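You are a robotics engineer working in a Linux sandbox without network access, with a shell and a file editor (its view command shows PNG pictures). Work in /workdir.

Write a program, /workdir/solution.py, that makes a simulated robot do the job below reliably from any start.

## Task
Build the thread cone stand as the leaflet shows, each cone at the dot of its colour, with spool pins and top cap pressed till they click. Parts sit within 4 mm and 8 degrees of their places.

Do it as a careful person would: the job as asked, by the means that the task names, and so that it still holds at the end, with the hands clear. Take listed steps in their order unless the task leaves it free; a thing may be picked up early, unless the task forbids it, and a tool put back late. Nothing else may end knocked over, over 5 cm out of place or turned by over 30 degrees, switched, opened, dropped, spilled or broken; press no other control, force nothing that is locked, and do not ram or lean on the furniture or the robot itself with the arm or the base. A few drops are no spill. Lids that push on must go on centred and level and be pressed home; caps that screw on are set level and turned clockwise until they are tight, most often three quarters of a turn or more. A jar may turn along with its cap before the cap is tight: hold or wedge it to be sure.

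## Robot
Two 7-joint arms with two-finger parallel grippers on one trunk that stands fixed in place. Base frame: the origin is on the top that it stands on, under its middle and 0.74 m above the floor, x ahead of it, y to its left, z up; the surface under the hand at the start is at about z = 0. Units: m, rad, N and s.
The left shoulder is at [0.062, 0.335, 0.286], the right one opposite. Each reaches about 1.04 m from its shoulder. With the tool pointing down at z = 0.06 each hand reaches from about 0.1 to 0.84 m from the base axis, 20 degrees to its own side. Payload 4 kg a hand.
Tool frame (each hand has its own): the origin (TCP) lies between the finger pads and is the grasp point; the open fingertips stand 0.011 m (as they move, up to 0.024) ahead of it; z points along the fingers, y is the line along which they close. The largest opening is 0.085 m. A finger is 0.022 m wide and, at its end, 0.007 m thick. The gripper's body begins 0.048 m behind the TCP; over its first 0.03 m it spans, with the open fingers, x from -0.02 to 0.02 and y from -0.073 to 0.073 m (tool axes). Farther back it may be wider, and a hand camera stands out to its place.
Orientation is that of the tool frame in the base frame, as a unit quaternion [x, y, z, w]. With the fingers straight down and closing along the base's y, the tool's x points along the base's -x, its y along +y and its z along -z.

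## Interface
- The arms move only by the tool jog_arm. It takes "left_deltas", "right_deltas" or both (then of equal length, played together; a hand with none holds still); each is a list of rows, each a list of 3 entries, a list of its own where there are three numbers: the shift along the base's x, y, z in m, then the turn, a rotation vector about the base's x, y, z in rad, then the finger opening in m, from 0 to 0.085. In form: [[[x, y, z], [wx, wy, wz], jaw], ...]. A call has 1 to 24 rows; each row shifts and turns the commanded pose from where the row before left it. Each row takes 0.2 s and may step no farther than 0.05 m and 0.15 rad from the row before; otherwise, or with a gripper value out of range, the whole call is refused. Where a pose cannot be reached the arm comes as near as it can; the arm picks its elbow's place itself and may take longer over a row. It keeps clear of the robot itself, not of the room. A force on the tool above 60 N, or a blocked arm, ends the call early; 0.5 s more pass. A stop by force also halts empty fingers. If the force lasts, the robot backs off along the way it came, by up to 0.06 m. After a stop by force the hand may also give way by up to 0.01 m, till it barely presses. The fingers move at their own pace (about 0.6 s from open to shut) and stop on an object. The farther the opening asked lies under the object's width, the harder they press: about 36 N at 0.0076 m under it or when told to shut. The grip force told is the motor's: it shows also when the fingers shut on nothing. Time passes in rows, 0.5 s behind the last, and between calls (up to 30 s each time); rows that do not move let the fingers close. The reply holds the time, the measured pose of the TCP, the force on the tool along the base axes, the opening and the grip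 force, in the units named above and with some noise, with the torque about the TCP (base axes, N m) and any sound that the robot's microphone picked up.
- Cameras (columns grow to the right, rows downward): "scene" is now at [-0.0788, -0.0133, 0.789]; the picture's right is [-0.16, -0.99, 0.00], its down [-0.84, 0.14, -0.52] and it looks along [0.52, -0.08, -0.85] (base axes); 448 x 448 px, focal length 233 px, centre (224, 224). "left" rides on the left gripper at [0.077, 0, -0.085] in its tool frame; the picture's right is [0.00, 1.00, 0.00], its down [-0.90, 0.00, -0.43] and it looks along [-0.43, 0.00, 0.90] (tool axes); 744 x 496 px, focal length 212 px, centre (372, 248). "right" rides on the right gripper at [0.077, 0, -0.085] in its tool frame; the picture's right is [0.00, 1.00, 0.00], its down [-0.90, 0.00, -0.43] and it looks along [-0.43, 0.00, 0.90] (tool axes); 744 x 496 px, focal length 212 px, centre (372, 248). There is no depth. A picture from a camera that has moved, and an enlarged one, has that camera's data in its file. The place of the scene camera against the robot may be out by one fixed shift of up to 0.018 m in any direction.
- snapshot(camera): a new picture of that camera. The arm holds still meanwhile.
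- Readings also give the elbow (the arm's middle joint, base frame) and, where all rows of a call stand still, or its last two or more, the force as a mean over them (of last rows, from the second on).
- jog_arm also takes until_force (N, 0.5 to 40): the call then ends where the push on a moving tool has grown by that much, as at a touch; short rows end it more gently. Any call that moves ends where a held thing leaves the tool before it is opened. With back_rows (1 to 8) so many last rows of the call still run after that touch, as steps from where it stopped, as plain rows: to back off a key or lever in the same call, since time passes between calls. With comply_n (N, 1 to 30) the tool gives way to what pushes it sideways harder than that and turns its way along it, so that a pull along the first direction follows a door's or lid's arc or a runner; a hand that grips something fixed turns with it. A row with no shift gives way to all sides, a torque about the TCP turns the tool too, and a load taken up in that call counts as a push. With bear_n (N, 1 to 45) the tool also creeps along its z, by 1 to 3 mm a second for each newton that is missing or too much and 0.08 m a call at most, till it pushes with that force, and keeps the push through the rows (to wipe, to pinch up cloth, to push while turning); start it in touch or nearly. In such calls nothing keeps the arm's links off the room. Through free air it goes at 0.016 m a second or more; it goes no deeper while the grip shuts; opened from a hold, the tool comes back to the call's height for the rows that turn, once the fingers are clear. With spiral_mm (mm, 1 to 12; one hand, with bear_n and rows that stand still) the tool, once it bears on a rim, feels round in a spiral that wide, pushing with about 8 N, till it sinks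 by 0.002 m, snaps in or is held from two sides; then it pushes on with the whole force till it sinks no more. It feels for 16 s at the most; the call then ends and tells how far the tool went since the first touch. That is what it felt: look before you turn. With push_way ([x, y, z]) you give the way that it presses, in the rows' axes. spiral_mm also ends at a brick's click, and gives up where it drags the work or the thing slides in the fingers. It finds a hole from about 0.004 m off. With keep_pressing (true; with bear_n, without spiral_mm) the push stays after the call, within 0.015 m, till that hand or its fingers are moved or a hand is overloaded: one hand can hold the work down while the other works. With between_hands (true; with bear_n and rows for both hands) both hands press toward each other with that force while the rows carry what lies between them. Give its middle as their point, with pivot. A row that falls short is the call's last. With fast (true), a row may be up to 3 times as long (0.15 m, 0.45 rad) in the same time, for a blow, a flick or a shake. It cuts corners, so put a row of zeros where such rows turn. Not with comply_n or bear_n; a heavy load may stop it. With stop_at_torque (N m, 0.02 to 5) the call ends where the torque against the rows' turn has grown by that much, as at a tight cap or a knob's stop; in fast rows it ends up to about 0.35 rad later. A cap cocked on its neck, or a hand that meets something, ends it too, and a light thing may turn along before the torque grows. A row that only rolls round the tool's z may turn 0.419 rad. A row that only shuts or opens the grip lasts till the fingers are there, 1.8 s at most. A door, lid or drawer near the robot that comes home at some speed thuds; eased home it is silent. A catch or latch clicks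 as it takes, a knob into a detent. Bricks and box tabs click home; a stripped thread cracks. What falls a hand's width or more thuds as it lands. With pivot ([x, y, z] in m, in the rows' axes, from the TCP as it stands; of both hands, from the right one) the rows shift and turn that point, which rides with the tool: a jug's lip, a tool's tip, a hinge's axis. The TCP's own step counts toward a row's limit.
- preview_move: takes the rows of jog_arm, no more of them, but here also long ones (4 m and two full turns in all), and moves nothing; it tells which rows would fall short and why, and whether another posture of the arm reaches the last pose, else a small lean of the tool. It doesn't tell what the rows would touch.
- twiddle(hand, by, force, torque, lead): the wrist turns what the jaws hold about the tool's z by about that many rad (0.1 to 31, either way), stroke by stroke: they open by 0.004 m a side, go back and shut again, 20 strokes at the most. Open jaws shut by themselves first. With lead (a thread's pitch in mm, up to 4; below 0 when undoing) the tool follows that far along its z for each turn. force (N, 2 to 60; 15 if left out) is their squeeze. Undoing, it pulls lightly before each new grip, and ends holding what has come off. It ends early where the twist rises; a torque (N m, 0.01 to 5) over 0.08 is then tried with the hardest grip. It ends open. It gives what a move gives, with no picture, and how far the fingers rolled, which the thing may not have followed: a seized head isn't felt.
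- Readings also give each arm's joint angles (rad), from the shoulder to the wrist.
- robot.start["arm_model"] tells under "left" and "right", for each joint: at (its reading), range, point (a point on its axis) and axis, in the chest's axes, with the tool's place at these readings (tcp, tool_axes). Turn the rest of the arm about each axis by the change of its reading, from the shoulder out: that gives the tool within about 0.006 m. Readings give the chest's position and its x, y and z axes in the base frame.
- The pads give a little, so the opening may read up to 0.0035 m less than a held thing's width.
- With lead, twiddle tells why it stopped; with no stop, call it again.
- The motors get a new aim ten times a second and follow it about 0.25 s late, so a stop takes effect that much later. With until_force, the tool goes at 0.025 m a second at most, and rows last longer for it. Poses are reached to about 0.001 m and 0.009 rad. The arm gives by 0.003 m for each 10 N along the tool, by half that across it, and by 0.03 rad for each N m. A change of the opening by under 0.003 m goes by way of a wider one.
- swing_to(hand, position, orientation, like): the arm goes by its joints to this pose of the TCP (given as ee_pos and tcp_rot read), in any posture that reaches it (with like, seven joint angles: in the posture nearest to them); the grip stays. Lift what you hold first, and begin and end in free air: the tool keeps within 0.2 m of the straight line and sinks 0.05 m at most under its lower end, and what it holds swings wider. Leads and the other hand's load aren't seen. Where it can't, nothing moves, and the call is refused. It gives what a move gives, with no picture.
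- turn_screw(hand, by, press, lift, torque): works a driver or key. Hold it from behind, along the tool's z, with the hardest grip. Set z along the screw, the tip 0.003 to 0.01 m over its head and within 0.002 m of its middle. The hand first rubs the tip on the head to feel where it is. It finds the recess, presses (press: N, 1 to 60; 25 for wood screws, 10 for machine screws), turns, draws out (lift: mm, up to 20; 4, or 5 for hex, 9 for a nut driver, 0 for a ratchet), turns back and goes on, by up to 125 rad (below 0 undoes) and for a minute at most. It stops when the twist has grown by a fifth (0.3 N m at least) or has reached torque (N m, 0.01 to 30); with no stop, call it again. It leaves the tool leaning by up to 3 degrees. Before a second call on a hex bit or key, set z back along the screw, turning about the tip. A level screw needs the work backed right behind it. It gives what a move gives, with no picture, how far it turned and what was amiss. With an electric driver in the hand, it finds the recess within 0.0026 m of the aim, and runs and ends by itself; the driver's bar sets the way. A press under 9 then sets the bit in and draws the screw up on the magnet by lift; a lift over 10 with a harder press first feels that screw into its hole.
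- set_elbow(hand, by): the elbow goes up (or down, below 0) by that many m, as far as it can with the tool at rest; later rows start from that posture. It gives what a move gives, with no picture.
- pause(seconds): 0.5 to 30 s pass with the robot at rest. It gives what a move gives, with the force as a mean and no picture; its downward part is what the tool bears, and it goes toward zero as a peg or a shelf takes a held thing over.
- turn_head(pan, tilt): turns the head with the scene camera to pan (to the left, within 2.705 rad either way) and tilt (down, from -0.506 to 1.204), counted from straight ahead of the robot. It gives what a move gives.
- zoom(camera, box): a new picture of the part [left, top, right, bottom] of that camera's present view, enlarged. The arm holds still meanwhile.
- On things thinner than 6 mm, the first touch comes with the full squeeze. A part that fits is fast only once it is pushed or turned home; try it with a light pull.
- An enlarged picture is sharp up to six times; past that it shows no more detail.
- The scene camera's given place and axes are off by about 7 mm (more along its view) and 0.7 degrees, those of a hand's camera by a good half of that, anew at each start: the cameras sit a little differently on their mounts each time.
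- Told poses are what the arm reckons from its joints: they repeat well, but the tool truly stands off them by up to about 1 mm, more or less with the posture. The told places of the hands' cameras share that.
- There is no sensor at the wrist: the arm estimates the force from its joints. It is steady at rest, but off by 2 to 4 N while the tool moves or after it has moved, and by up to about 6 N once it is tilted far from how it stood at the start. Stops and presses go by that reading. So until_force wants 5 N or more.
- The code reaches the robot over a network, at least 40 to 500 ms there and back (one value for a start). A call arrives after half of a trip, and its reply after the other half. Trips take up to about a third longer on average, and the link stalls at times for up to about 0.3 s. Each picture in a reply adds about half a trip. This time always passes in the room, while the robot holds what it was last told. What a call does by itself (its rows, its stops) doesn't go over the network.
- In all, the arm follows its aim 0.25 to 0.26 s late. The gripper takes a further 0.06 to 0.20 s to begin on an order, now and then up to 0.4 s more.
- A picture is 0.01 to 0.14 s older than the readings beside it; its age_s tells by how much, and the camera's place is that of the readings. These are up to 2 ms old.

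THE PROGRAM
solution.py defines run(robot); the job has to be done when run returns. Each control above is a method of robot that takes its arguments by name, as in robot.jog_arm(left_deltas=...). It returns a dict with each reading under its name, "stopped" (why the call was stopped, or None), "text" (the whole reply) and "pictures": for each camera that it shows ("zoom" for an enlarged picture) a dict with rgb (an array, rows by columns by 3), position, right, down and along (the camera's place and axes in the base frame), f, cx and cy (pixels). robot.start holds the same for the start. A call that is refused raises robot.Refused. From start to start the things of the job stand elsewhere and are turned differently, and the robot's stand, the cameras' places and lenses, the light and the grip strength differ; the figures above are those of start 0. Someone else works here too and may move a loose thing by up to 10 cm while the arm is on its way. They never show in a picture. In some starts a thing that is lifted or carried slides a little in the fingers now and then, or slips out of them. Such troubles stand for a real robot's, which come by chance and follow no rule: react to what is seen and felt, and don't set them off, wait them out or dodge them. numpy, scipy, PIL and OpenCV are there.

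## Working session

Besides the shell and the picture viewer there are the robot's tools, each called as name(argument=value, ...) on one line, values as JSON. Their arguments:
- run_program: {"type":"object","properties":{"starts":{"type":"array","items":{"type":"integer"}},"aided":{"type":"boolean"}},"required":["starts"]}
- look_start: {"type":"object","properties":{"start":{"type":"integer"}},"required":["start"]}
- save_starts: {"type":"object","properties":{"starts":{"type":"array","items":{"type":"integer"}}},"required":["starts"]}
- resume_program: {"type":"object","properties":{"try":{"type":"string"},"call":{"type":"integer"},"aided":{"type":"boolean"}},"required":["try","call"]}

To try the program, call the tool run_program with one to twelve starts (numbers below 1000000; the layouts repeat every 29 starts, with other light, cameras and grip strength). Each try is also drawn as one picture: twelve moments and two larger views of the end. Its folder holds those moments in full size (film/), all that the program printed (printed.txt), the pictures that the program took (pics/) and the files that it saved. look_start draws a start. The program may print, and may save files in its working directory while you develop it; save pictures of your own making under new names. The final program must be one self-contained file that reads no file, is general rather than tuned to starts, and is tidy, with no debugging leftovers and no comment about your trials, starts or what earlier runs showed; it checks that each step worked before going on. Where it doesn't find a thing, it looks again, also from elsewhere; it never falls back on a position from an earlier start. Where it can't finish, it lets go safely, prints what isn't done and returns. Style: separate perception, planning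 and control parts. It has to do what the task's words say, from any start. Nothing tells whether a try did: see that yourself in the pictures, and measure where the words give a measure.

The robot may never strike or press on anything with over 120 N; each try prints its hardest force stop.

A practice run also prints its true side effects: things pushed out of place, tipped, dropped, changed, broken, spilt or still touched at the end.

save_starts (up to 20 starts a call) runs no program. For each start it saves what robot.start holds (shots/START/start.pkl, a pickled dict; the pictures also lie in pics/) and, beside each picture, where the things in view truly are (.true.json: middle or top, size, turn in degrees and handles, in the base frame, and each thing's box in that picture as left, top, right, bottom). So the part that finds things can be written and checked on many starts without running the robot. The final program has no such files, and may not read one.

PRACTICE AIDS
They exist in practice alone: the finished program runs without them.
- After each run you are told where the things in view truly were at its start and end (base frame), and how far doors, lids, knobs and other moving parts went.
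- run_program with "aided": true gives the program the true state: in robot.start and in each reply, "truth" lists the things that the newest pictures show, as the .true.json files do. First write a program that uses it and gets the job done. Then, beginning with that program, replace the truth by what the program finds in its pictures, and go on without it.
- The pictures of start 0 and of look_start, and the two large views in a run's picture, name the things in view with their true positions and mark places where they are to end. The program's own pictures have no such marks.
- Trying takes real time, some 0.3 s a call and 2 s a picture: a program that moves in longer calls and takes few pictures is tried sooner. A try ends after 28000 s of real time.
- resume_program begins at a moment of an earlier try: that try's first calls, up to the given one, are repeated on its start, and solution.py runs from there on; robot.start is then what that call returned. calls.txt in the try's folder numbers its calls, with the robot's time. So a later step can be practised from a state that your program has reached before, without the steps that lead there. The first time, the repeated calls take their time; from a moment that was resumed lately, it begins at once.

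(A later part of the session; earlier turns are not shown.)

```bash
cd /workdir && cat src/d_fit.py src/e_colour.py src/f_parts.py
```

```text
# ======================================================================================
# Perception
# ======================================================================================

class View:
    """One picture with its camera; screens are (shape, pose) pairs that stand in its way."""

    def __init__(self, picture, mount=Pose(), screens=()):
        axes = np.array([picture["right"], picture["down"], picture["along"]], float).T
        self.told = Pose(picture["position"], Rotation.from_matrix(axes).as_matrix())
        self.pose = self.told @ mount
        self.f = float(picture["f"])
        self.centre = np.array([picture["cx"], picture["cy"]]) - 0.5
        self.rgb = np.asarray(picture["rgb"], np.uint8)
        self.size = np.array(self.rgb.shape[1::-1])
        self.screens = list(screens)
        self.tone = np.log(cv2.GaussianBlur(self.rgb.astype(np.float32), (0, 0), 0.8) + 25)
        self.masks = {}

    def project(self, points):
        q = self.pose.to_local(points)
        return self.centre + self.f * q[..., :2] / np.maximum(q[..., 2:], 1e-3)

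    def on_level(self, pixels, z):
        """Where the pixels' rays meet the level plane at height z."""
        flat = (np.asarray(pixels, float) - self.centre) / self.f
        rays = np.concatenate([flat, np.ones_like(flat[..., :1])], axis=-1) @ self.pose.R.T
        return self.pose.p + rays * (z - self.pose.p[2]) / np.minimum(rays[..., 2:], -1e-3)

    def scale(self, point):
        """Pixels per metre at a point."""
        return self.f / np.maximum(self.pose.to_local(point)[..., 2], 0.02)

    def shows(self, points, screens=(), margin=3):
        """Which points are inside the picture and behind no screen."""
        pixels = self.project(points)
        inside = ((pixels > margin) & (pixels < self.size - margin)).all(axis=1)
        return inside & in_sight(points, self.pose.p, [*self.screens, *screens])

    def blind(self):
        """The pixels in which a screen hides the table."""
        grid = np.stack(np.meshgrid(*(np.arange(4, n, 8) for n in self.size)), axis=-1)
        hidden = ~in_sight(self.on_level(grid.reshape(-1, 2), 0.03), self.pose.p, self.screens)
        hidden = cv2.dilate(hidden.reshape(grid.shape[:2]).astype(np.uint8), np.ones((2, 2), np.uint8))
        return cv2.resize(hidden, tuple(self.size.tolist()), interpolation=cv2.INTER_NEAREST) > 0


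def in_sight(points, eye, screens):
    """Which points no screen hides from the eye."""
    free = np.ones(len(points), bool)
    for shape, pose in screens:
        rays, middle = unit(points - eye), pose.to_world(shape.middle) - eye
        near = free & (np.linalg.norm(np.cross(rays, middle), axis=1) < shape.radius)
        if near.any():
            free[near] = ~shape.hides(pose.to_local(points[near]), pose.to_local(eye), 0.0)
    return free


class EdgeSearch:
    """The colour steps that one view has across the edges of a shape at an expected pose."""

    def __init__(self, view, shape, pose, pivot, reach, screens):
        scale = view.scale(pose.to_world(shape.middle))
        local, along = shape.edges(pose.to_local(view.pose.p), max(6 / scale, shape.radius / 40))
        points, along = pose.to_world(local), along @ pose.R.T
        pixels = view.project(points)
        tangent = (view.project(points + 1e-4 * along) - pixels) / (1e-4 * scale)
        length = np.linalg.norm(tangent, axis=1)
        keep = view.shows(points, screens, 5) & (length > 0.12)
        self.total, self.scale = len(points), scale
        self.points, self.pixels = points[keep], pixels[keep]
        tangent = tangent[keep] / length[keep, None]
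        self.normal = tangent[:, ::-1] * [1, -1]
        shifts = np.array([((view.project(self.points + 1e-5 * axis) - self.pixels) * self.normal).sum(axis=1)
                           for axis in np.eye(3)]).T / 1e-5
        self.jacobian = np.c_[shifts, np.cross(self.points - pivot, shifts)]
        self.half = int(np.clip(reach * scale, 4, 110)) + 3
        self.steps = self._steps(view, tangent) if keep.any() else np.zeros((0, 2 * self.half + 1))

    def _steps(self, view, tangent):
        offsets = np.arange(-self.half - 3, self.half + 4)
        line = self.pixels[:, None] + offsets[None, :, None] * self.normal[:, None]
        profile = np.mean([cv2.remap(view.tone, (line + side * tangent[:, None]).astype(np.float32), None,
                                     cv2.INTER_LINEAR, borderMode=cv2.BORDER_REPLICATE)
                           for side in (-2, 0, 2)], axis=0)
        step = (profile[:, 4:-2] - profile[:, 2:-4] + 0.5 * (profile[:, 5:-1] - profile[:, 1:-5])) / 1.5
        grey = step.mean(axis=2, keepdims=True)
        return np.sqrt(grey[..., 0] ** 2 + 2 * ((step - grey) ** 2).sum(axis=2))

    def peaks(self):
        """For each edge point and whole offset: the strength (0 to 1) and true offset of a step."""
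        before, here, after = self.steps[:, :-2], self.steps[:, 1:-1], self.steps[:, 2:]
        strength = np.where((here > before) & (here >= after), here ** 2 / (here ** 2 + 0.07 ** 2), 0)
        fraction = (after - before) / np.maximum(2 * (2 * here - before - after), 1e-9)
        return strength, np.arange(1 - self.half, self.half) + fraction.clip(-0.5, 0.5)


# A fitted pose; shown is the share of its edges in view, support the share of those that the
# pictures bear out.
Fit = namedtuple("Fit", "pose support shown")


def search_offset(searches, basis, rng):
    """The change of pose, in units of its prior, that brings most edges onto colour steps."""
    best = np.zeros((1, basis.shape[1]))
    peaks = [s.peaks()[0].astype(np.float32) for s in searches]
    gains = [s.jacobian @ basis for s in searches]
    for spread, count, kept in ((1.0, 1500, 30), (0.3, 900, 15), (0.1, 600, 8), (0.04, 400, 1)):
        trials = best[rng.integers(len(best), size=count)] + spread * rng.normal(size=(count, best.shape[1]))
        trials = np.r_[best, trials]
        score = -0.004 * sum(map(len, peaks)) * (trials ** 2).sum(axis=1)
        for search, strength, gain in zip(searches, peaks, gains):
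            width = max(1.2, 0.2 * spread * np.median(np.linalg.norm(gain, axis=1)))
            near = strength.copy()
            for k in range(1, min(int(2.5 * width) + 1, strength.shape[1])):
                weight = np.exp(-0.5 * (k / width) ** 2)
                near[:, k:] = np.maximum(near[:, k:], weight * strength[:, :-k])
                near[:, :-k] = np.maximum(near[:, :-k], weight * strength[:, k:])
            near = np.pad(near, ((0, 0), (1, 1)))
            index = np.rint(trials @ gain.T + search.half).astype(int).clip(0, near.shape[1] - 1)
            score += near[np.arange(len(near)), index].sum(axis=1)
        best = trials[np.argsort(-score)[:kept]]
    return best[0]


def settle_offset(searches, basis, offset, noise):
    """Weighted least squares on the nearest colour steps; offset is the change made so far."""
    change = np.zeros_like(offset)
    peaks = [s.peaks() for s in searches]
    for width in (2.5, 1.5, 1.2):
        normal, rhs, held = np.eye(len(offset)), -offset.copy(), 0.0
        for search, (strength, place) in zip(searches, peaks):
            gain = search.jacobian @ basis
            blur = max(width, 0.00012 * width * search.scale)
            match = strength * np.exp(-0.5 * ((place - (gain @ change)[:, None]) / blur) ** 2)
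            rows, nearest = np.arange(len(match)), match.argmax(axis=1)
            weight = match[rows, nearest] / (0.4 ** 2 + (noise * search.scale) ** 2) * min(1, 25 / len(rows))
            normal += gain.T @ (gain * weight[:, None])
            rhs += gain.T @ (weight * place[rows, nearest])
            held += match[rows, nearest].sum()
        change = np.linalg.solve(normal, rhs)
    return change, held


def fit_shape(shape, pose, views, spread, axes=np.eye(3), pivot=None, screens=(), noise=0.0001):
    """Fits a shape's edges to the views, starting from pose.

    spread is how far it may be off: three shifts along the axes, three turns about them through
    the pivot. What has a spread of 0 is held fixed.
    """
    spread = np.asarray(spread, float)
    pivot = pose.to_world(shape.middle) if pivot is None else pivot
    basis = (np.kron(np.eye(2), axes) * spread)[:, spread > 0]
    offset = np.zeros(basis.shape[1])
    reach = 2.5 * max(spread[:3].max(), spread[3:].max() * shape.radius)
    rng = np.random.default_rng(0)

    def moved():
        change = basis @ offset
        return pose.turned_about(pivot, rot(change[3:])).shifted(change[:3]), pivot + change[:3]

    for stage in range(5):
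        searches = [EdgeSearch(v, shape, *moved(), reach if stage == 0 else 0.001, screens) for v in views]
        total = sum(s.total for s in searches)
        searches = [s for s in searches if len(s.points) >= 6]
        if not searches:
            return Fit(pose, 0.0, 0.0)
        if stage == 0:
            offset = search_offset(searches, basis, rng)
        else:
            change, held = settle_offset(searches, basis, offset, noise)
            offset = offset + change
    count = sum(len(s.points) for s in searches)
    return Fit(moved()[0], held / count, count / total)


def mat_colour(rgb):
    """The pink mat's colour in a picture, or None where too little of it shows."""
    colour = cv2.blur(rgb, (3, 3))[::2, ::2].astype(np.float32) + 4
    red, green, blue = np.log(colour).transpose(2, 0, 1)
    magenta = red + blue - 2 * green
    pink = (magenta > 0.2) & (magenta < 0.52) & (red - blue > 0) & (red - blue < 0.47) & (colour[..., 0] > 55)
    pink = cv2.erode(pink.astype(np.uint8), np.ones((3, 3), np.uint8)) > 0
    if pink.mean() < 0.01:
        return None
    colour = colour[pink]
    light = colour.sum(axis=1)
    return np.median(colour[light >= np.percentile(light, 40)], axis=0)


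def colour_masks(view, reference):
    """Sorts the pixels by material; colours count relative to the mat's, which cancels the cast."""
    tone = np.log((cv2.GaussianBlur(view.rgb.astype(np.float32), (0, 0), 0.8) + 4) / reference)
    light, red, blue = tone.mean(axis=2), tone[..., 0] - tone[..., 1], tone[..., 2] - tone[..., 1]
    neutral = (red > -0.42) & (red < -0.11) & (np.abs(blue) < 0.13)
    return {
        "mat": (np.abs(red) < 0.13) & (np.abs(blue) < 0.11) & (light > -0.7),
        "yellow": (blue < -0.58) & (np.abs(red + 0.03) < 0.14),
        "red": (red > 0.3) & (blue > -0.22),
        "green": (red < -0.48) & (blue < -0.2),
        "blue": (red < -0.25) & (blue > 0.2),
        "brass": (blue < -0.42) & (red > -0.23) & (red < 0.4) & (light > -1.3),
        "grey": neutral & (blue - red > 0.12) & (light > -0.85) & (light < 0.12),
        "black": (light < -0.5) & (red > -0.5) & (red < 0) & (np.abs(blue) < 0.2),
        "steel": narrow_or_bright(view, neutral, light),
    }


def narrow_or_bright(view, mask, light):
    """What is left of a mask without its broad, evenly lit areas."""
    size = int(np.clip(0.024 * view.scale(view.on_level(view.centre, 0.0)), 5, 120)) | 1
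    broad = cv2.morphologyEx(mask.astype(np.uint8), cv2.MORPH_OPEN, cv2.getStructuringElement(cv2.MORPH_ELLIPSE, (size, size)))
    around_it = cv2.medianBlur((light * 50 + 150).clip(0, 255).astype(np.uint8), size) / 50 - 3
    return mask & ((cv2.dilate(broad, np.ones((3, 3), np.uint8)) == 0) | (light > around_it + 0.2))


def seen_area(view, pixel, area, z):
    """The level area at height z that so many pixels cover."""
    middle, right, below = view.on_level(pixel + np.array([[0, 0], [1, 0], [0, 1]]), z)
    return area * abs(np.cross(right - middle, below - middle)[2])


def find_dots(view, colour):
    """The places of the patches that have the colour and the size of a dot on the plate."""
    top = MAT_TOP + PLATE_TOP
    _, _, stats, centres = cv2.connectedComponentsWithStats(view.masks[colour].astype(np.uint8))
    return [view.on_level(centre, top) for centre, area in zip(centres[1:], stats[1:, cv2.CC_STAT_AREA])
            if area >= 4 and 0.3 < seen_area(view, centre, area, top) / (np.pi * DOT_RADIUS ** 2) < 2.6][:12]


def find_plate(view):
    """The plate's pose and the colours of its dots in the order of HOLES_X, or None."""
    best = None
    for row in map(np.array, itertools.product(*(find_dots(view, colour) for colour in COLOURS))):
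        middle = row.mean(axis=0)
        along = unit(row[np.linalg.norm(row - middle, axis=1).argmax()] - middle)
        order = np.argsort((row - middle) @ along)
        if np.abs(row[order] - middle - np.outer(HOLES_X, along)).max() > 0.008:
            continue
        for sign in (1, -1):
            pose = upright(middle - PLATE_TOP * Z, np.arctan2(sign * along[1], sign * along[0]))
            pose = pose.shifted(-DOTS_Y * pose.R[:, 1])
            fit = fit_shape(PLATE, pose, [view], [0.004, 0.004, 0.005, 0, 0, 0.01])
            if fit.support > 0.35 and (best is None or fit.support > best[0].support):
                best = fit, [COLOURS[i] for i in order[::sign]]
    return best and (best[0].pose.at_height(MAT_TOP), best[1])


def find_board(view, plate):
    """The pose of the board that the plate stands on, from the outline of its mat, or None."""
    mat = cv2.morphologyEx((view.masks["mat"] & ~view.blind).astype(np.uint8), cv2.MORPH_OPEN, np.ones((3, 3)))
    spots = view.on_level(np.argwhere(mat)[:, ::-1], MAT_TOP)
    spots = spots[np.linalg.norm(spots - plate.p, axis=1) < 0.6]
    if len(spots) < 500:
        return None
    best = None
    for yaw in plate.yaw + np.linspace(-0.3, 0.3, 13):
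        local, middle, count = upright(plate.p, yaw).to_local(spots), np.zeros(3), 0
        for axis, half in enumerate(MAT_HALF):
            shifts = np.arange(-0.15, 0.15, 0.004)
            ordered = np.sort(local[:, axis])
            inside = np.searchsorted(ordered, shifts + half) - np.searchsorted(ordered, shifts - half)
            middle[axis], count = shifts[inside > 0.997 * inside.max()].mean(), count + inside.max()
        if best is None or count > best[0]:
            best = count, (upright(plate.p, yaw) @ Pose(middle)).at_height(0)
    fit = fit_shape(BOARD, best[1], [view], [0.012, 0.012, 0.008, 0.01, 0.01, 0.03], screens=[(PLATE, plate)])
    return fit.pose if fit.support > 0.2 else None


def calibrate(views, plate):
    """A hand camera's true place on its mount and the plate's pose, from views of the plate."""
    marks = np.array([(x, y, PLATE_TOP) for x in HOLES_X for y in (0, DOTS_Y)])
    seen = []
    for view in views:
        fit = fit_shape(PLATE, plate, [view], [0.005, 0.005, 0.005, 0.005, 0.005, 0.02])
        fit = fit_shape(PLATE, fit.pose, [view], [0.001, 0.001, 0.001, 0.01, 0.01, 0.005])
        if fit.support > 0.4 and fit.shown > 0.5:
            seen.append((view, view.project(fit.pose.to_world(marks))))
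    if len(seen) < 3:
        return None

    def poses(x):
        return Pose(x[:3], rot(x[3:6])), upright(plate.p + [x[6], x[7], 0], plate.yaw + x[8])

    def misfit(x):
        mount, base = poses(x)
        slack = x[9:].reshape(-1, 6)
        errors = [x[:3] / 0.004, x[3:6] / 0.008, (slack / ([0.0003] * 3 + [0.0008] * 3)).ravel()]
        for (view, pixels), give in zip(seen, slack):
            q = (view.told @ mount @ Pose(give[:3], rot(give[3:]))).to_local(base.to_world(marks))
            errors.append((view.centre + view.f * q[:, :2] / q[:, 2:] - pixels).ravel() / 0.2)
        return np.concatenate(errors)

    solution = least_squares(misfit, np.zeros(9 + 6 * len(seen)), x_scale=0.001)
    return poses(solution.x) if solution.cost < 60 * len(seen) else None


@functools.lru_cache(maxsize=None)
def attitudes(kind):
    """The orientations in which a part may rest on a level top, standing ones first."""
    step = min(0.4, 0.6 * kind.width / kind.shape.radius)

    def all_round(span):
        return upright(np.zeros(3), compass(int(np.ceil(span / step)), span))

    ways = [all_round(2 * np.pi / kind.turns)]
    if kind is not BAR:
        ways.append(all_round(np.pi if kind.two_ended else 2 * np.pi) @ Pose(R=rot(Y * (np.pi / 2 + kind.slope))))
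    if kind in (HOLDER, CAP):
        ways.append(Pose(R=rot(np.pi * Y)))
    return stack(ways).R


def resting(shape, turn, middle, ground):
    """The pose of a shape that is let down onto the ground with its middle over a spot."""
    pose = Pose(middle - turn @ shape.middle, turn)
    return pose.shifted(np.multiply.outer(ground.lack(pose.to_world(shape.surface)), Z))


def ways_to_rest(shape, pose, ground):
    """Poses near a level one, each with how far its tilt may be off: level, and tipped over an edge."""
    middle, corners = pose.to_world(shape.middle), pose.to_world(shape.corners)
    levels = np.unique(ground.under(middle + circle(0.004, 0, 8)).round(3))
    feet = (pose.to_world(shape.surface)[:, None] + circle(0.004, 0, 4)).reshape(-1, 3) * [1, 1, 0]
    rise = ground.under(feet) - levels[0]
    edge = rise.max() > 0.002
    ways = [(pose.shifted((level - corners[:, 2].min()) * Z), 0.015 if edge else 0.004) for level in levels]
    if edge and rise.min() < 0.002:
        uphill = unit(feet[rise > 0.002].mean(axis=0) - feet[rise < 0.002].mean(axis=0))
        least = min(0.3, rise.max() / np.ptp(corners @ uphill))
        ways += [(resting(shape, rot(angle * np.cross(uphill, Z)) @ pose.R, middle, ground), 0.3 * least)
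                 for angle in (1.1 * least, 1.7 * least)]
    return ways


def coloured(kind, turn):
    """The corners of what shows a part's colour: standing steel mirrors the table, except on top."""
    shape = kind.shape
    if kind.slim and abs(turn[2, 2]) > 0.8:
        return shape.corners[(shape.corners - shape.middle)[:, 2] * turn[2, 2] > 0.25 * shape.height]
    return shape.solids[0].corners


def match_colour(view, kind, pose, reach):
    """How well the part's colour fills its outline and ends there, 1 at best, and the pose, moved by
    up to reach, at which it does."""
    body = pose.to_world(coloured(kind, pose.R))
    middle = body.mean(axis=0)
    scale = view.scale(middle)
    shrink = min(1.0, (14 if reach else 28) / (scale * kind.width))
    corners = view.project(body) * shrink
    rim, slack = int(np.ceil(0.22 * kind.width * scale * shrink)), int(reach * scale * shrink)
    origin = np.floor(corners.min(axis=0)) - rim - 1
    size = (corners.max(axis=0) - origin).astype(int) + rim + 3
    if size.max() > 600:
        return 0.0, pose

    def silhouette(points):
        hull = cv2.convexHull(np.rint((view.project(points) * shrink - origin) * 16).astype(np.int32))
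        return cv2.fillConvexPoly(np.zeros(size[::-1], np.float32), hull, 1, shift=4)

    inside = silhouette(body)
    border = cv2.dilate(inside, cv2.getStructuringElement(cv2.MORPH_ELLIPSE, (2 * rim + 1,) * 2)) - inside
    for other in (pose.to_world(solid.corners) for solid in kind.shape.solids[1:]):
        if view.scale(other).mean() > 1.03 * scale and not kind.slim:
            inside *= 1 - 0.95 * silhouette(other)
    patch = cv2.warpAffine(colour_evidence(view, kind.material), np.c_[np.eye(2) * shrink, slack - origin],
                           tuple((size + 2 * slack).tolist()), borderValue=0.5)
    scores = cv2.matchTemplate(patch, inside / inside.sum() - border / border.sum(), cv2.TM_CCORR)
    _, score, _, place = cv2.minMaxLoc(scores)
    moved = view.on_level(view.project(middle) + (np.array(place) - slack) / shrink, middle[2])
    return score, pose.shifted(moved - middle)


def colour_evidence(view, material):
    return np.where(view.blind, 0.5, view.masks[material]).astype(np.float32)


def colour_patches(view, kind, wanted):
    """The middle pixels of the part-sized patches of its colour, at places that wanted lets pass."""
    pixels = np.argwhere((view.masks[kind.material] & ~view.blind)[::3, ::3])[:, ::-1] * 3
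    spots = view.on_level(pixels, MAT_TOP + min(kind.shape.height / 2, kind.width))
    keep = wanted(spots) & (view.scale(spots) * kind.width > 5.5)
    pixels, spots = pixels[keep], spots[keep]
    radius = min(kind.shape.radius, 2 * kind.width) if kind.slim else kind.shape.radius
    for _ in range(150):
        if not len(spots):
            break
        near = np.linalg.norm(spots - spots[0], axis=1) < 2.2 * radius
        middle = spots[near].mean(axis=0)
        near = np.linalg.norm(spots - middle, axis=1) < 1.4 * radius
        if 9 * near.sum() > 0.25 * (view.scale(middle) * kind.width) ** 2:
            yield pixels[near].mean(axis=0)
        near[0] = True
        pixels, spots = pixels[~near], spots[~near]


# A part as one view has it: the rating is 1 at best, and scale is the view's in pixels per metre.
Sighting = namedtuple("Sighting", "pose rating scale")


def fit_part(view, kind, guess, ways, screens):
    """The best sighting that comes of the ways in which a part may rest where the view has the guess."""
    best, pixel = Sighting(guess, 0.0, 0.0), view.project(guess.to_world(kind.shape.middle))
    for pose, tilt in ways:
        middle = pose.to_world(kind.shape.middle)
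        pose, scale = pose.shifted(view.on_level(pixel, middle[2]) - middle), view.scale(middle)
        shift = 0.001 + 0.03 * max(kind.width, kind.shape.radius) + 1 / scale
        spin = 0.12 * (not kind.round) if abs(pose.axis[2]) > 0.8 and kind is not BAR else min(0.12, 0.2 * kind.width / kind.shape.radius)
        fit = fit_shape(kind.shape, pose, [view], [shift, shift, 0, tilt, tilt, spin], screens=screens)
        rating = (fit.support * min(1, fit.shown / 0.5) + match_colour(view, kind, fit.pose, 0)[0]) / 2
        rating -= 0.03 * (pose.tilt > 0.8) + 0.015 * (tilt > 0.015)
        if rating > best.rating:
            best = Sighting(fit.pose, rating, scale)
    return best


def sight_parts(view, kind, ground, screens, wanted, tries=3):
    """The sightings of a kind of part that lies loose in the view."""
    sightings = []
    for pixel in colour_patches(view, kind, wanted):
        matches = []
        for turn in attitudes(kind):
            centre = coloured(kind, turn).mean(axis=0)
            height = -((kind.shape.corners - centre) @ turn[2]).min()
            height += ground.under(view.on_level(pixel, MAT_TOP + height))
            pose = Pose(view.on_level(pixel, height) - turn @ centre, turn)
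            matches.append(match_colour(view, kind, pose, 0.7 * kind.shape.radius))
        order = sorted(range(len(matches)), key=lambda i: -matches[i][0])
        if matches[order[0]][0] > 0.3:
            chosen = order[:tries] + [0] * (kind.round and 0 not in order[:tries])
            sighting = max((fit_part(view, kind, matches[i][1], ways_to_rest(kind.shape, matches[i][1], ground), screens)
                            for i in chosen), key=lambda s: s.rating)
            if sighting.rating > 0.38 and wanted(sighting.pose.to_world([kind.shape.middle]))[0]:
                sightings.append(sighting)
    return sightings
```

```bash
cd /workdir && cat src/g_bench.py src/h_chain.py
```

```text
SURE = 0.6


@dataclass(eq=False)
class Thing:
    """A part on the table; its state is loose, racked or seated. Setbacks holds, by arm and pitch,
    the added cost of the grips that have failed on it."""
    kind: Kind
    pose: Pose
    state: str = "loose"
    rating: float = 1.0
    scale: float = 0.0
    inspected: bool = False
    staged: int = 0
    setbacks: Counter = field(default_factory=Counter)

    @property
    def body(self):
        return self.kind.shape, self.pose

    @property
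    def middle(self):
        return self.pose.to_world(self.kind.shape.middle)


def refit(view, thing, screens):
    """A close fit of a thing whose pose is well known."""
    spin = 0 if thing.kind.round and abs(thing.pose.axis[2]) > 0.8 else min(0.03, 0.0015 / thing.kind.shape.radius)
    return fit_shape(*thing.body, [view], [0.002, 0.002, 0.0003, 0.003, 0.003, spin], screens=screens)


def fit_held(view, kind, pose, tool):
    """Fits a part between the fingers, which may have slid down or tipped from the pose at which they
    took it. A slim part's slide along itself hardly shows, and is left to be felt."""
    pivot, closing = tool.to_world(0.012 * Z), tool.R[:, 1]
    down = -unit(Z - closing * closing[2])
    axes = np.c_[np.cross(closing, down), closing, down]
    if kind.slim:
        return fit_shape(kind.shape, pose, [view], [0.0006, 0.0004, 0, 0.003, 0.005, 0.006 * (not kind.round)], axes, pivot)
    fits = [fit_shape(kind.shape, pose.shifted(slide * down), [view], [0.0007, 0.0005, 0.0012, 0.004, 0.012, 0.006], axes, pivot)
            for slide in np.arange(0, 0.026, 0.002)]
    fits += [fit_shape(kind.shape, start, [view], [0.002, 0.0005, 0.004, 0.004, 0.08, 0.02], axes, pivot)
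             for start in (pose, pose.shifted(0.01 * down))]

    def merit(fit):
        tipped, slid = angle_of(fit.pose.R @ pose.R.T) > 0.035, np.linalg.norm(fit.pose.p - pose.p) > 0.003
        return fit.support - 0.05 * tipped - 0.04 * slid + 0.02 * (fit is fits[0])

    return max(fits, key=merit)


class Bench:
    """What is known of the things on the table."""

    def __init__(self, board, plate):
        self.things, self.seated, self.ghosts = [], {}, []
        self.missing = LOOSE_PARTS + RACKED_PARTS
        self.lost_at = None
        self.board = board
        self.put_plate(plate)

    def put_plate(self, plate):
        """Takes a new pose of the plate, which carries the seated parts along."""
        for thing in self.seated.values():
            thing.pose = plate @ self.plate.inverse() @ thing.pose
        self.plate = plate
        self.ground = Relief([(BOARD, self.board), (PLATE, plate)], 0.0)

    def wall_gap(self, points):
        return WALL_Y - self.board.to_local(points)[..., 1]

    def on_table(self, points):
        local = self.board.to_local(points)[..., :2]
        return ((local > TABLE_LOW) & (local < TABLE_HIGH)).all(axis=-1) & (points[..., 0] > -0.03)

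    def stand_gap(self, points):
        """How far the points are from the plate's row of holes, seen from above."""
        x, y, _ = np.moveaxis(self.plate.to_local(points), -1, 0)
        return np.hypot((np.abs(x) - HOLES_X[-1]).clip(0), y)

    def slots(self, kind):
        """The poses of the rack's slots for a slim part."""
        row, z = (PIN_SLOTS, PIN_SLOT_FLOOR) if kind is PIN else (MAST_SLOTS, MAT_TOP)
        return [self.board @ Pose([x, RACK_Y, z]) for x in row]

    def measure_board(self, guess, views):
        """Fits the board, and notes the pins and masts in its rack, these in the order that fits better."""
        starts = [upright(guess.p, yaw) for yaw in (guess.yaw, self.plate.yaw)]
        self.board = max((fit_shape(BOARD, start, views, [0.004, 0.004, 0, 0, 0, 0.008], screens=[(PLATE, self.plate)])
                          for start in starts), key=lambda fit: fit.support).pose
        self.put_plate(self.plate)

        def support(masts):
            return sum(fit_shape(kind.shape, slot, [view], [0.002, 0.002, 0.0005, 0, 0, 0]).support
                       for kind, slot in zip(masts, self.slots(LOWER_MAST)) for view in views)

        masts = max(itertools.permutations((LOWER_MAST, UPPER_MAST)), key=support)
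        for kind, slot in zip((PIN,) * 4 + masts, self.slots(PIN) + self.slots(LOWER_MAST)):
            self.things.append(Thing(kind, slot, "racked", inspected=True))

    def bodies(self, without=None):
        return [(BOARD, self.board), (LEAFLET, self.board), (PLATE, self.plate)] + [
            thing.body for thing in self.things if thing is not without]

    def seat(self, step):
        """The pose at which the step's part ends: in line with the part that it goes on."""
        seat = self.plate @ Pose([step.x, 0, step.z])
        return Pose(self.seated[step.on].pose.p, seat.R).at_height(seat.p[2]) if step.on else seat

    def target(self, step):
        """The body that takes up the step's part."""
        if not step.on:
            return PLATE, self.plate
        below = self.seated[step.on]
        return BAR_WITH_PEG if below.kind is BAR else below.kind.shape, below.pose

    def note_seated(self, step, pose):
        self.seated[step] = Thing(step.kind, pose, "seated")
        self.things.append(self.seated[step])
        self.missing.remove(step.kind)

    def note_unseated(self, step):
        thing = self.seated.pop(step)
        self.things.remove(thing)
        self.missing.append(step.kind)
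        self.lost_at = thing.middle

    def after(self, steps):
        """The bench as it will be once the steps are done."""
        later = copy.copy(self)
        later.things, later.seated, later.missing = list(self.things), dict(self.seated), list(self.missing)
        for step in steps:
            for thing in later.free(step.kind)[:1]:
                later.forget(thing)
            later.note_seated(step, later.seat(step))
        return later

    def free(self, kind):
        """The likeliest sightings of the kind's parts that are yet to be built in."""
        found = sorted((t for t in self.things if t.kind is kind and t.state != "seated"), key=lambda t: -t.rating)
        return found[:self.missing.count(kind)]

    def unseen(self):
        """The kinds of which some part has not been seen well."""
        return {kind for kind in self.missing
                if sum(t.rating > SURE or t.inspected for t in self.free(kind)) < self.missing.count(kind)}

    def forget(self, thing, ghost=False):
        """Drops a thing; a ghost is a place that only looked like it."""
        self.things.remove(thing)
        if ghost:
            self.ghosts.append(thing)

    def open_to(self, view, kind):
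        """A test of which places in the view a loose part of the kind may be seen at."""
        others = [t.body for t in self.things if t.state != "loose" or t.kind is not kind and t.rating > SURE]
        walls = [(LEAFLET, self.board), (POST, Pose()), (COLUMNS, Pose())]

        def wanted(spots):
            on_table = self.on_table(spots)
            on_table[on_table] = view.shows(spots[on_table], others + walls, margin=0)
            return on_table

        return wanted, others

    def update(self, view, kinds=()):
        """Drops the loose parts that are gone from the view, and looks in it for those of the given
        kinds and for all that are not known well."""
        kinds = set(kinds)
        for thing in [t for t in self.things if t.state == "loose" and not t.kind.slim]:
            corners, screens = thing.pose.to_world(thing.kind.shape.corners), self.bodies(thing)[1:]
            if view.scale(thing.middle) * thing.kind.width > 13 and view.shows(corners, screens).mean() > 0.8:
                if match_colour(view, thing.kind, thing.pose, 0.012)[0] < 0.15:
                    self.forget(thing)
                    kinds.add(thing.kind)
                    self.lost_at = thing.middle if thing.rating > SURE else self.lost_at
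        for kind in sorted(kinds | self.unseen(), key=lambda k: (-k.shape.radius, k.name)):
            if kind.slim and self._back_in_rack(view, kind):
                continue
            wanted, others = self.open_to(view, kind)
            for sighting in sight_parts(view, kind, self.ground, others, wanted):
                self._merge(Thing(kind, sighting.pose, "loose", sighting.rating, sighting.scale))
            self._prune()
        if not self.unseen():
            self.lost_at = None

    def _back_in_rack(self, view, kind):
        """Looks whether a slim part has fallen back into one of the empty slots."""
        for slot in self.slots(kind):
            empty = all(np.linalg.norm(t.pose.p - slot.p) > 0.005 for t in self.things + self.ghosts)
            if empty and view.scale(slot.p) * kind.width > 5.5:
                sighting = fit_part(view, kind, slot, [(slot, 0.01)], self.open_to(view, kind)[1])
                if sighting.rating > 0.5 and np.linalg.norm(sighting.pose.p - slot.p) < 0.004:
                    self.things.append(Thing(kind, slot, "racked", inspected=True))
                    return True
        return False

    def _prune(self):
        """Drops the doubtful sightings that lie within a better one, or are one too many of their kind."""
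        for thing in sorted(self.things, key=lambda t: t.rating):
            if thing.state == "loose" and not thing.inspected:
                within = any(other.rating > thing.rating and
                             other.kind.shape.distance(other.pose.to_local(thing.middle)) < 0.3 * thing.kind.width
                             for other in self.things)
                if within or thing.rating < SURE and thing not in self.free(thing.kind):
                    self.forget(thing)

    def _merge(self, new):
        def close(thing):
            reach = 0.5 * new.kind.width + 0.5 * new.kind.shape.radius
            return thing.kind is new.kind and np.linalg.norm(thing.middle - new.middle) < reach

        if new.rating < 0.65 and any(map(close, self.ghosts)):
            return
        old = next((t for t in self.things if t.state == "loose" and close(t)), None)
        if old is None:
            self.things.append(new)
        elif old.inspected and np.linalg.norm(old.middle - new.middle) < 0.008:
            return
        elif new.rating + 0.1 * np.log(new.scale / old.scale) > old.rating or new.rating > 0.7:
            old.pose, old.rating, old.scale, old.inspected = new.pose, new.rating, new.scale, False

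    def inspect(self, view, thing):
        """Measures a loose thing in a close view; it counts as inspected if it is really there."""
        wanted, others = self.open_to(view, thing.kind)
        sightings = sight_parts(view, thing.kind, self.ground, others, wanted, tries=6)
        sightings = [s for s in sightings if np.linalg.norm(s.pose.p - thing.pose.p) < 2.2 * thing.kind.shape.radius]
        sightings.append(fit_part(view, thing.kind, thing.pose, [(thing.pose, 0.016)], others))
        best = max(sightings, key=lambda s: s.rating)
        points = best.pose.to_world(thing.kind.shape.surface)
        overlap = max(-shape.distance(pose.to_local(points)).min() for shape, pose in others + [(PLATE, self.plate)])
        thing.pose, thing.rating, thing.scale, thing.inspected = *best, best.rating > 0.5 and overlap < 0.005


class Eyes:
    """Takes pictures and keeps what is known of each camera."""

    def __init__(self, robot, arms):
        self.robot, self.arms = robot, arms
        self.mounts = {}
        self.lenses = {name: View(picture) for name, picture in robot.start["pictures"].items()}
        self.mat = {name: mat_colour(view.rgb) for name, view in self.lenses.items()}

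    def take(self, camera, points=None):
        """A view from the camera, enlarged to the points where there are some."""
        if points is None:
            picture = self.robot.snapshot(camera=camera)["pictures"][camera]
            self.lenses[camera] = View(picture)
        else:
            picture = self.robot.zoom(camera=camera, box=self._box(camera, points))["pictures"]["zoom"]
        view = View(picture, self.mounts.get(camera, Pose()), [(POST, Pose())])
        for side, arm in self.arms.items():
            view.screens += [(finger_shape(max(round(arm.width * 1000) - 1, 0)), arm.pose)]
            view.screens += [] if side == camera else [(WRIST, arm.pose), (arm.chain.links(arm.joints), Pose())]
        colour = mat_colour(view.rgb)
        if colour is not None and (points is None or self.mat[camera] is None):
            self.mat[camera] = colour
        view.masks = colour_masks(view, self.mat["scene"] if self.mat[camera] is None else self.mat[camera])
        return view

    def _box(self, camera, points):
        lens = self.lenses[camera]
        lens.pose = self.arms[camera].pose @ CAMERA if camera in self.arms else lens.told
        lens.pose = lens.pose @ self.mounts.get(camera, Pose())
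        pixels = lens.project(points).clip(0, lens.size)
        low, high = pixels.min(axis=0), pixels.max(axis=0)
        half = lens.size / 2 * np.clip(((high - low) / lens.size).max(), 1 / 6, 1)
        middle = np.clip((low + high) / 2, half, lens.size - half)
        return np.r_[middle - half, middle + half].tolist()


def around(shape, pose, margin):
    corners = pose.to_world(shape.corners)
    return np.concatenate([corners + margin * d for d in (X, -X, Y, -Y)])


# ======================================================================================
# Planning
# ======================================================================================

DOWN = np.diag([-1.0, 1.0, -1.0])
CAMERA = Pose([0.077, 0, -0.0843], rot(-0.4452 * Y) @ rot(np.pi / 2 * Z))


class Chain:
    """An arm's kinematics, for many postures at once."""

    def __init__(self, model, chest):
        self.rest = np.array(model["at"])
        self.limits = np.array(model["range"])
        self.points = chest.to_world(model["point"])
        self.axes = unit(np.array(model["axis"]) @ chest.R.T)
        self.tool = chest @ Pose(model["tcp"], Rotation.from_matrix(np.array(model["tool_axes"]).T).as_matrix())
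        self.shoulder = self.points[1]
        self.wrist_length = np.linalg.norm(self.points[5] - self.tool.p)

    def forward(self, q):
        """For rows of joint angles: the tool's poses, and the joints' points and axes."""
        R, p = np.tile(np.eye(3), (len(q), 1, 1)), np.zeros((len(q), 3))
        points, axes = [], []
        for point, axis, angle in zip(self.points, self.axes, (q - self.rest).T):
            points.append(p + R @ point)
            axes.append(R @ axis)
            R = R @ rot(np.outer(angle, axis))
            p = points[-1] - R @ point
        return Pose(p, R) @ self.tool, np.stack(points, 1), np.stack(axes, 1)

    def links(self, joints):
        """The column, upper arm and forearm at a posture, in the base frame."""
        shoulder, elbow, wrist = self.forward(joints[None])[1][0, [1, 3, 5]]
        return Shape([rod(shoulder * [1, 1, 0], shoulder, 0.052), rod(shoulder, elbow, 0.075), rod(elbow, wrist, 0.06)])

    def track(self, joints, tools):
        """The postures that the arm takes along a path: it moves its joints as little as it can."""
        q, postures = joints[None].copy(), []
        for i in range(len(tools.p)):
            for _ in range(2):
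                error, gain, _ = self._linearised(q, tools[i:i + 1])
                q = q + (np.linalg.pinv(gain[0].T, 1e-3) @ error[0]).clip(-0.4, 0.4)
            postures.append(q[0])
        return np.array(postures)

    def _linearised(self, q, tools):
        """The tool's errors at the postures, what each joint does to them, and the joints' points."""
        now, points, axes = self.forward(q)
        error = np.c_[tools.p - now.p, 0.3 * rotvec_of(tools.R @ now.R.swapaxes(1, 2))]
        return error, np.concatenate([np.cross(axes, now.p[:, None] - points), 0.3 * axes], axis=2), points

    def wrist_offset(self, tools):
        return tools.p - self.wrist_length * tools.axis - self.shoulder

    def solve(self, tools):
        """Elbow-up joint angles for the tool's poses, whether they are reached, and the joints' points.

        The last joint comes back within half a turn of 0 and is not held against its limit.
        """
        wrist = self.wrist_offset(tools)
        span = np.linalg.norm(wrist, axis=1)
        upper, fore = np.linalg.norm(self.points[[3, 5]] - self.points[[1, 3]], axis=1)
        bend = np.arccos(np.clip((span ** 2 - upper ** 2 - fore ** 2) / (2 * upper * fore), -1, 0.98))
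        q = np.zeros((len(span), 7))
        q[:, 0] = np.arctan2(wrist[:, 1], wrist[:, 0]) * self.axes[0, 2]
        q[:, 1] = np.arccos(wrist[:, 2] / span) - np.arctan2(fore * np.sin(bend), upper + fore * np.cos(bend))
        q[:, 3] = bend
        _, _, axes = self.forward(q)
        forearm = axes[:, 4] * np.sign(self.axes[4] @ (self.points[5] - self.points[3]))
        q[:, 5] = np.arccos(np.clip((forearm * tools.axis).sum(axis=1), -1, 1))
        q[:, 4] = signed_angle(axes[:, 5], np.cross(forearm, tools.axis), axes[:, 4])
        now, _, axes = self.forward(q)
        q[:, 6] = signed_angle(now.R[:, :, 0], tools.R[:, :, 0], axes[:, 6])
        free = [0, 1, 3, 4, 5, 6]
        for _ in range(4):
            error, gain, points = self._linearised(q, tools)
            gain = gain[:, free]
            step = np.linalg.solve(gain @ gain.swapaxes(1, 2) + 1e-5 * np.eye(6), gain @ error[..., None])
            q[:, free] += step[..., 0].clip(-0.3, 0.3)
        q[:, 6] = wrap(q[:, 6])
        inside = (q[:, :6] > self.limits[:6, 0] + 0.04) & (q[:, :6] < self.limits[:6, 1] - 0.04)
        reached = (np.abs(error).max(axis=1) < 0.002) & inside.all(axis=1)
        return q, reached & (q[:, 3] > 0.3) & (q[:, 5] > 0.15) & (np.abs(q[:, 4]) < 2.0), points


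def signed_angle(a, b, about):
    """Row by row, the angle from a to b about the given axes."""
    return np.arctan2((np.cross(a, b) * about).sum(axis=1), (a * b).sum(axis=1))


def strain(q):
    """What postures cost for being near an upright, stretched or folded arm, a straight wrist or a limit."""
    excess = np.c_[(0.25 - q[:, 1]).clip(0, 0.25), 0.75 - q[:, 3], 3 * (q[:, 3] - 2.35), 0.6 * (np.abs(q[:, 4]) - 1.0),
                   1.5 * (0.55 - q[:, 5]), 2 * (q[:, 5] - 1.8), np.abs(q[:, 6]) - 2.3].clip(0)
    return np.where(np.abs(q[:, 6]) < 2.85, 8 * (excess ** 2).sum(axis=1), np.inf)


def straight(a, b, step=0.04, windings=0):
    """The poses after a up to b, a row apart: the tool's z swings the short way, and it rolls about that."""
    swing = rot_between(a.axis, b.axis)
    roll = Pose(R=(swing @ a.R).T @ b.R).yaw + 2 * np.pi * windings
    count = int(np.ceil(max(np.linalg.norm(b.p - a.p) / step, np.hypot(roll, angle_of(swing)) / 0.14, 0.01)))
    t = np.arange(1, count + 1)[:, None] / count
    return Pose(a.p + t * (b.p - a.p), rot(t * rotvec_of(swing)) @ a.R @ rot(t * roll * Z))
```

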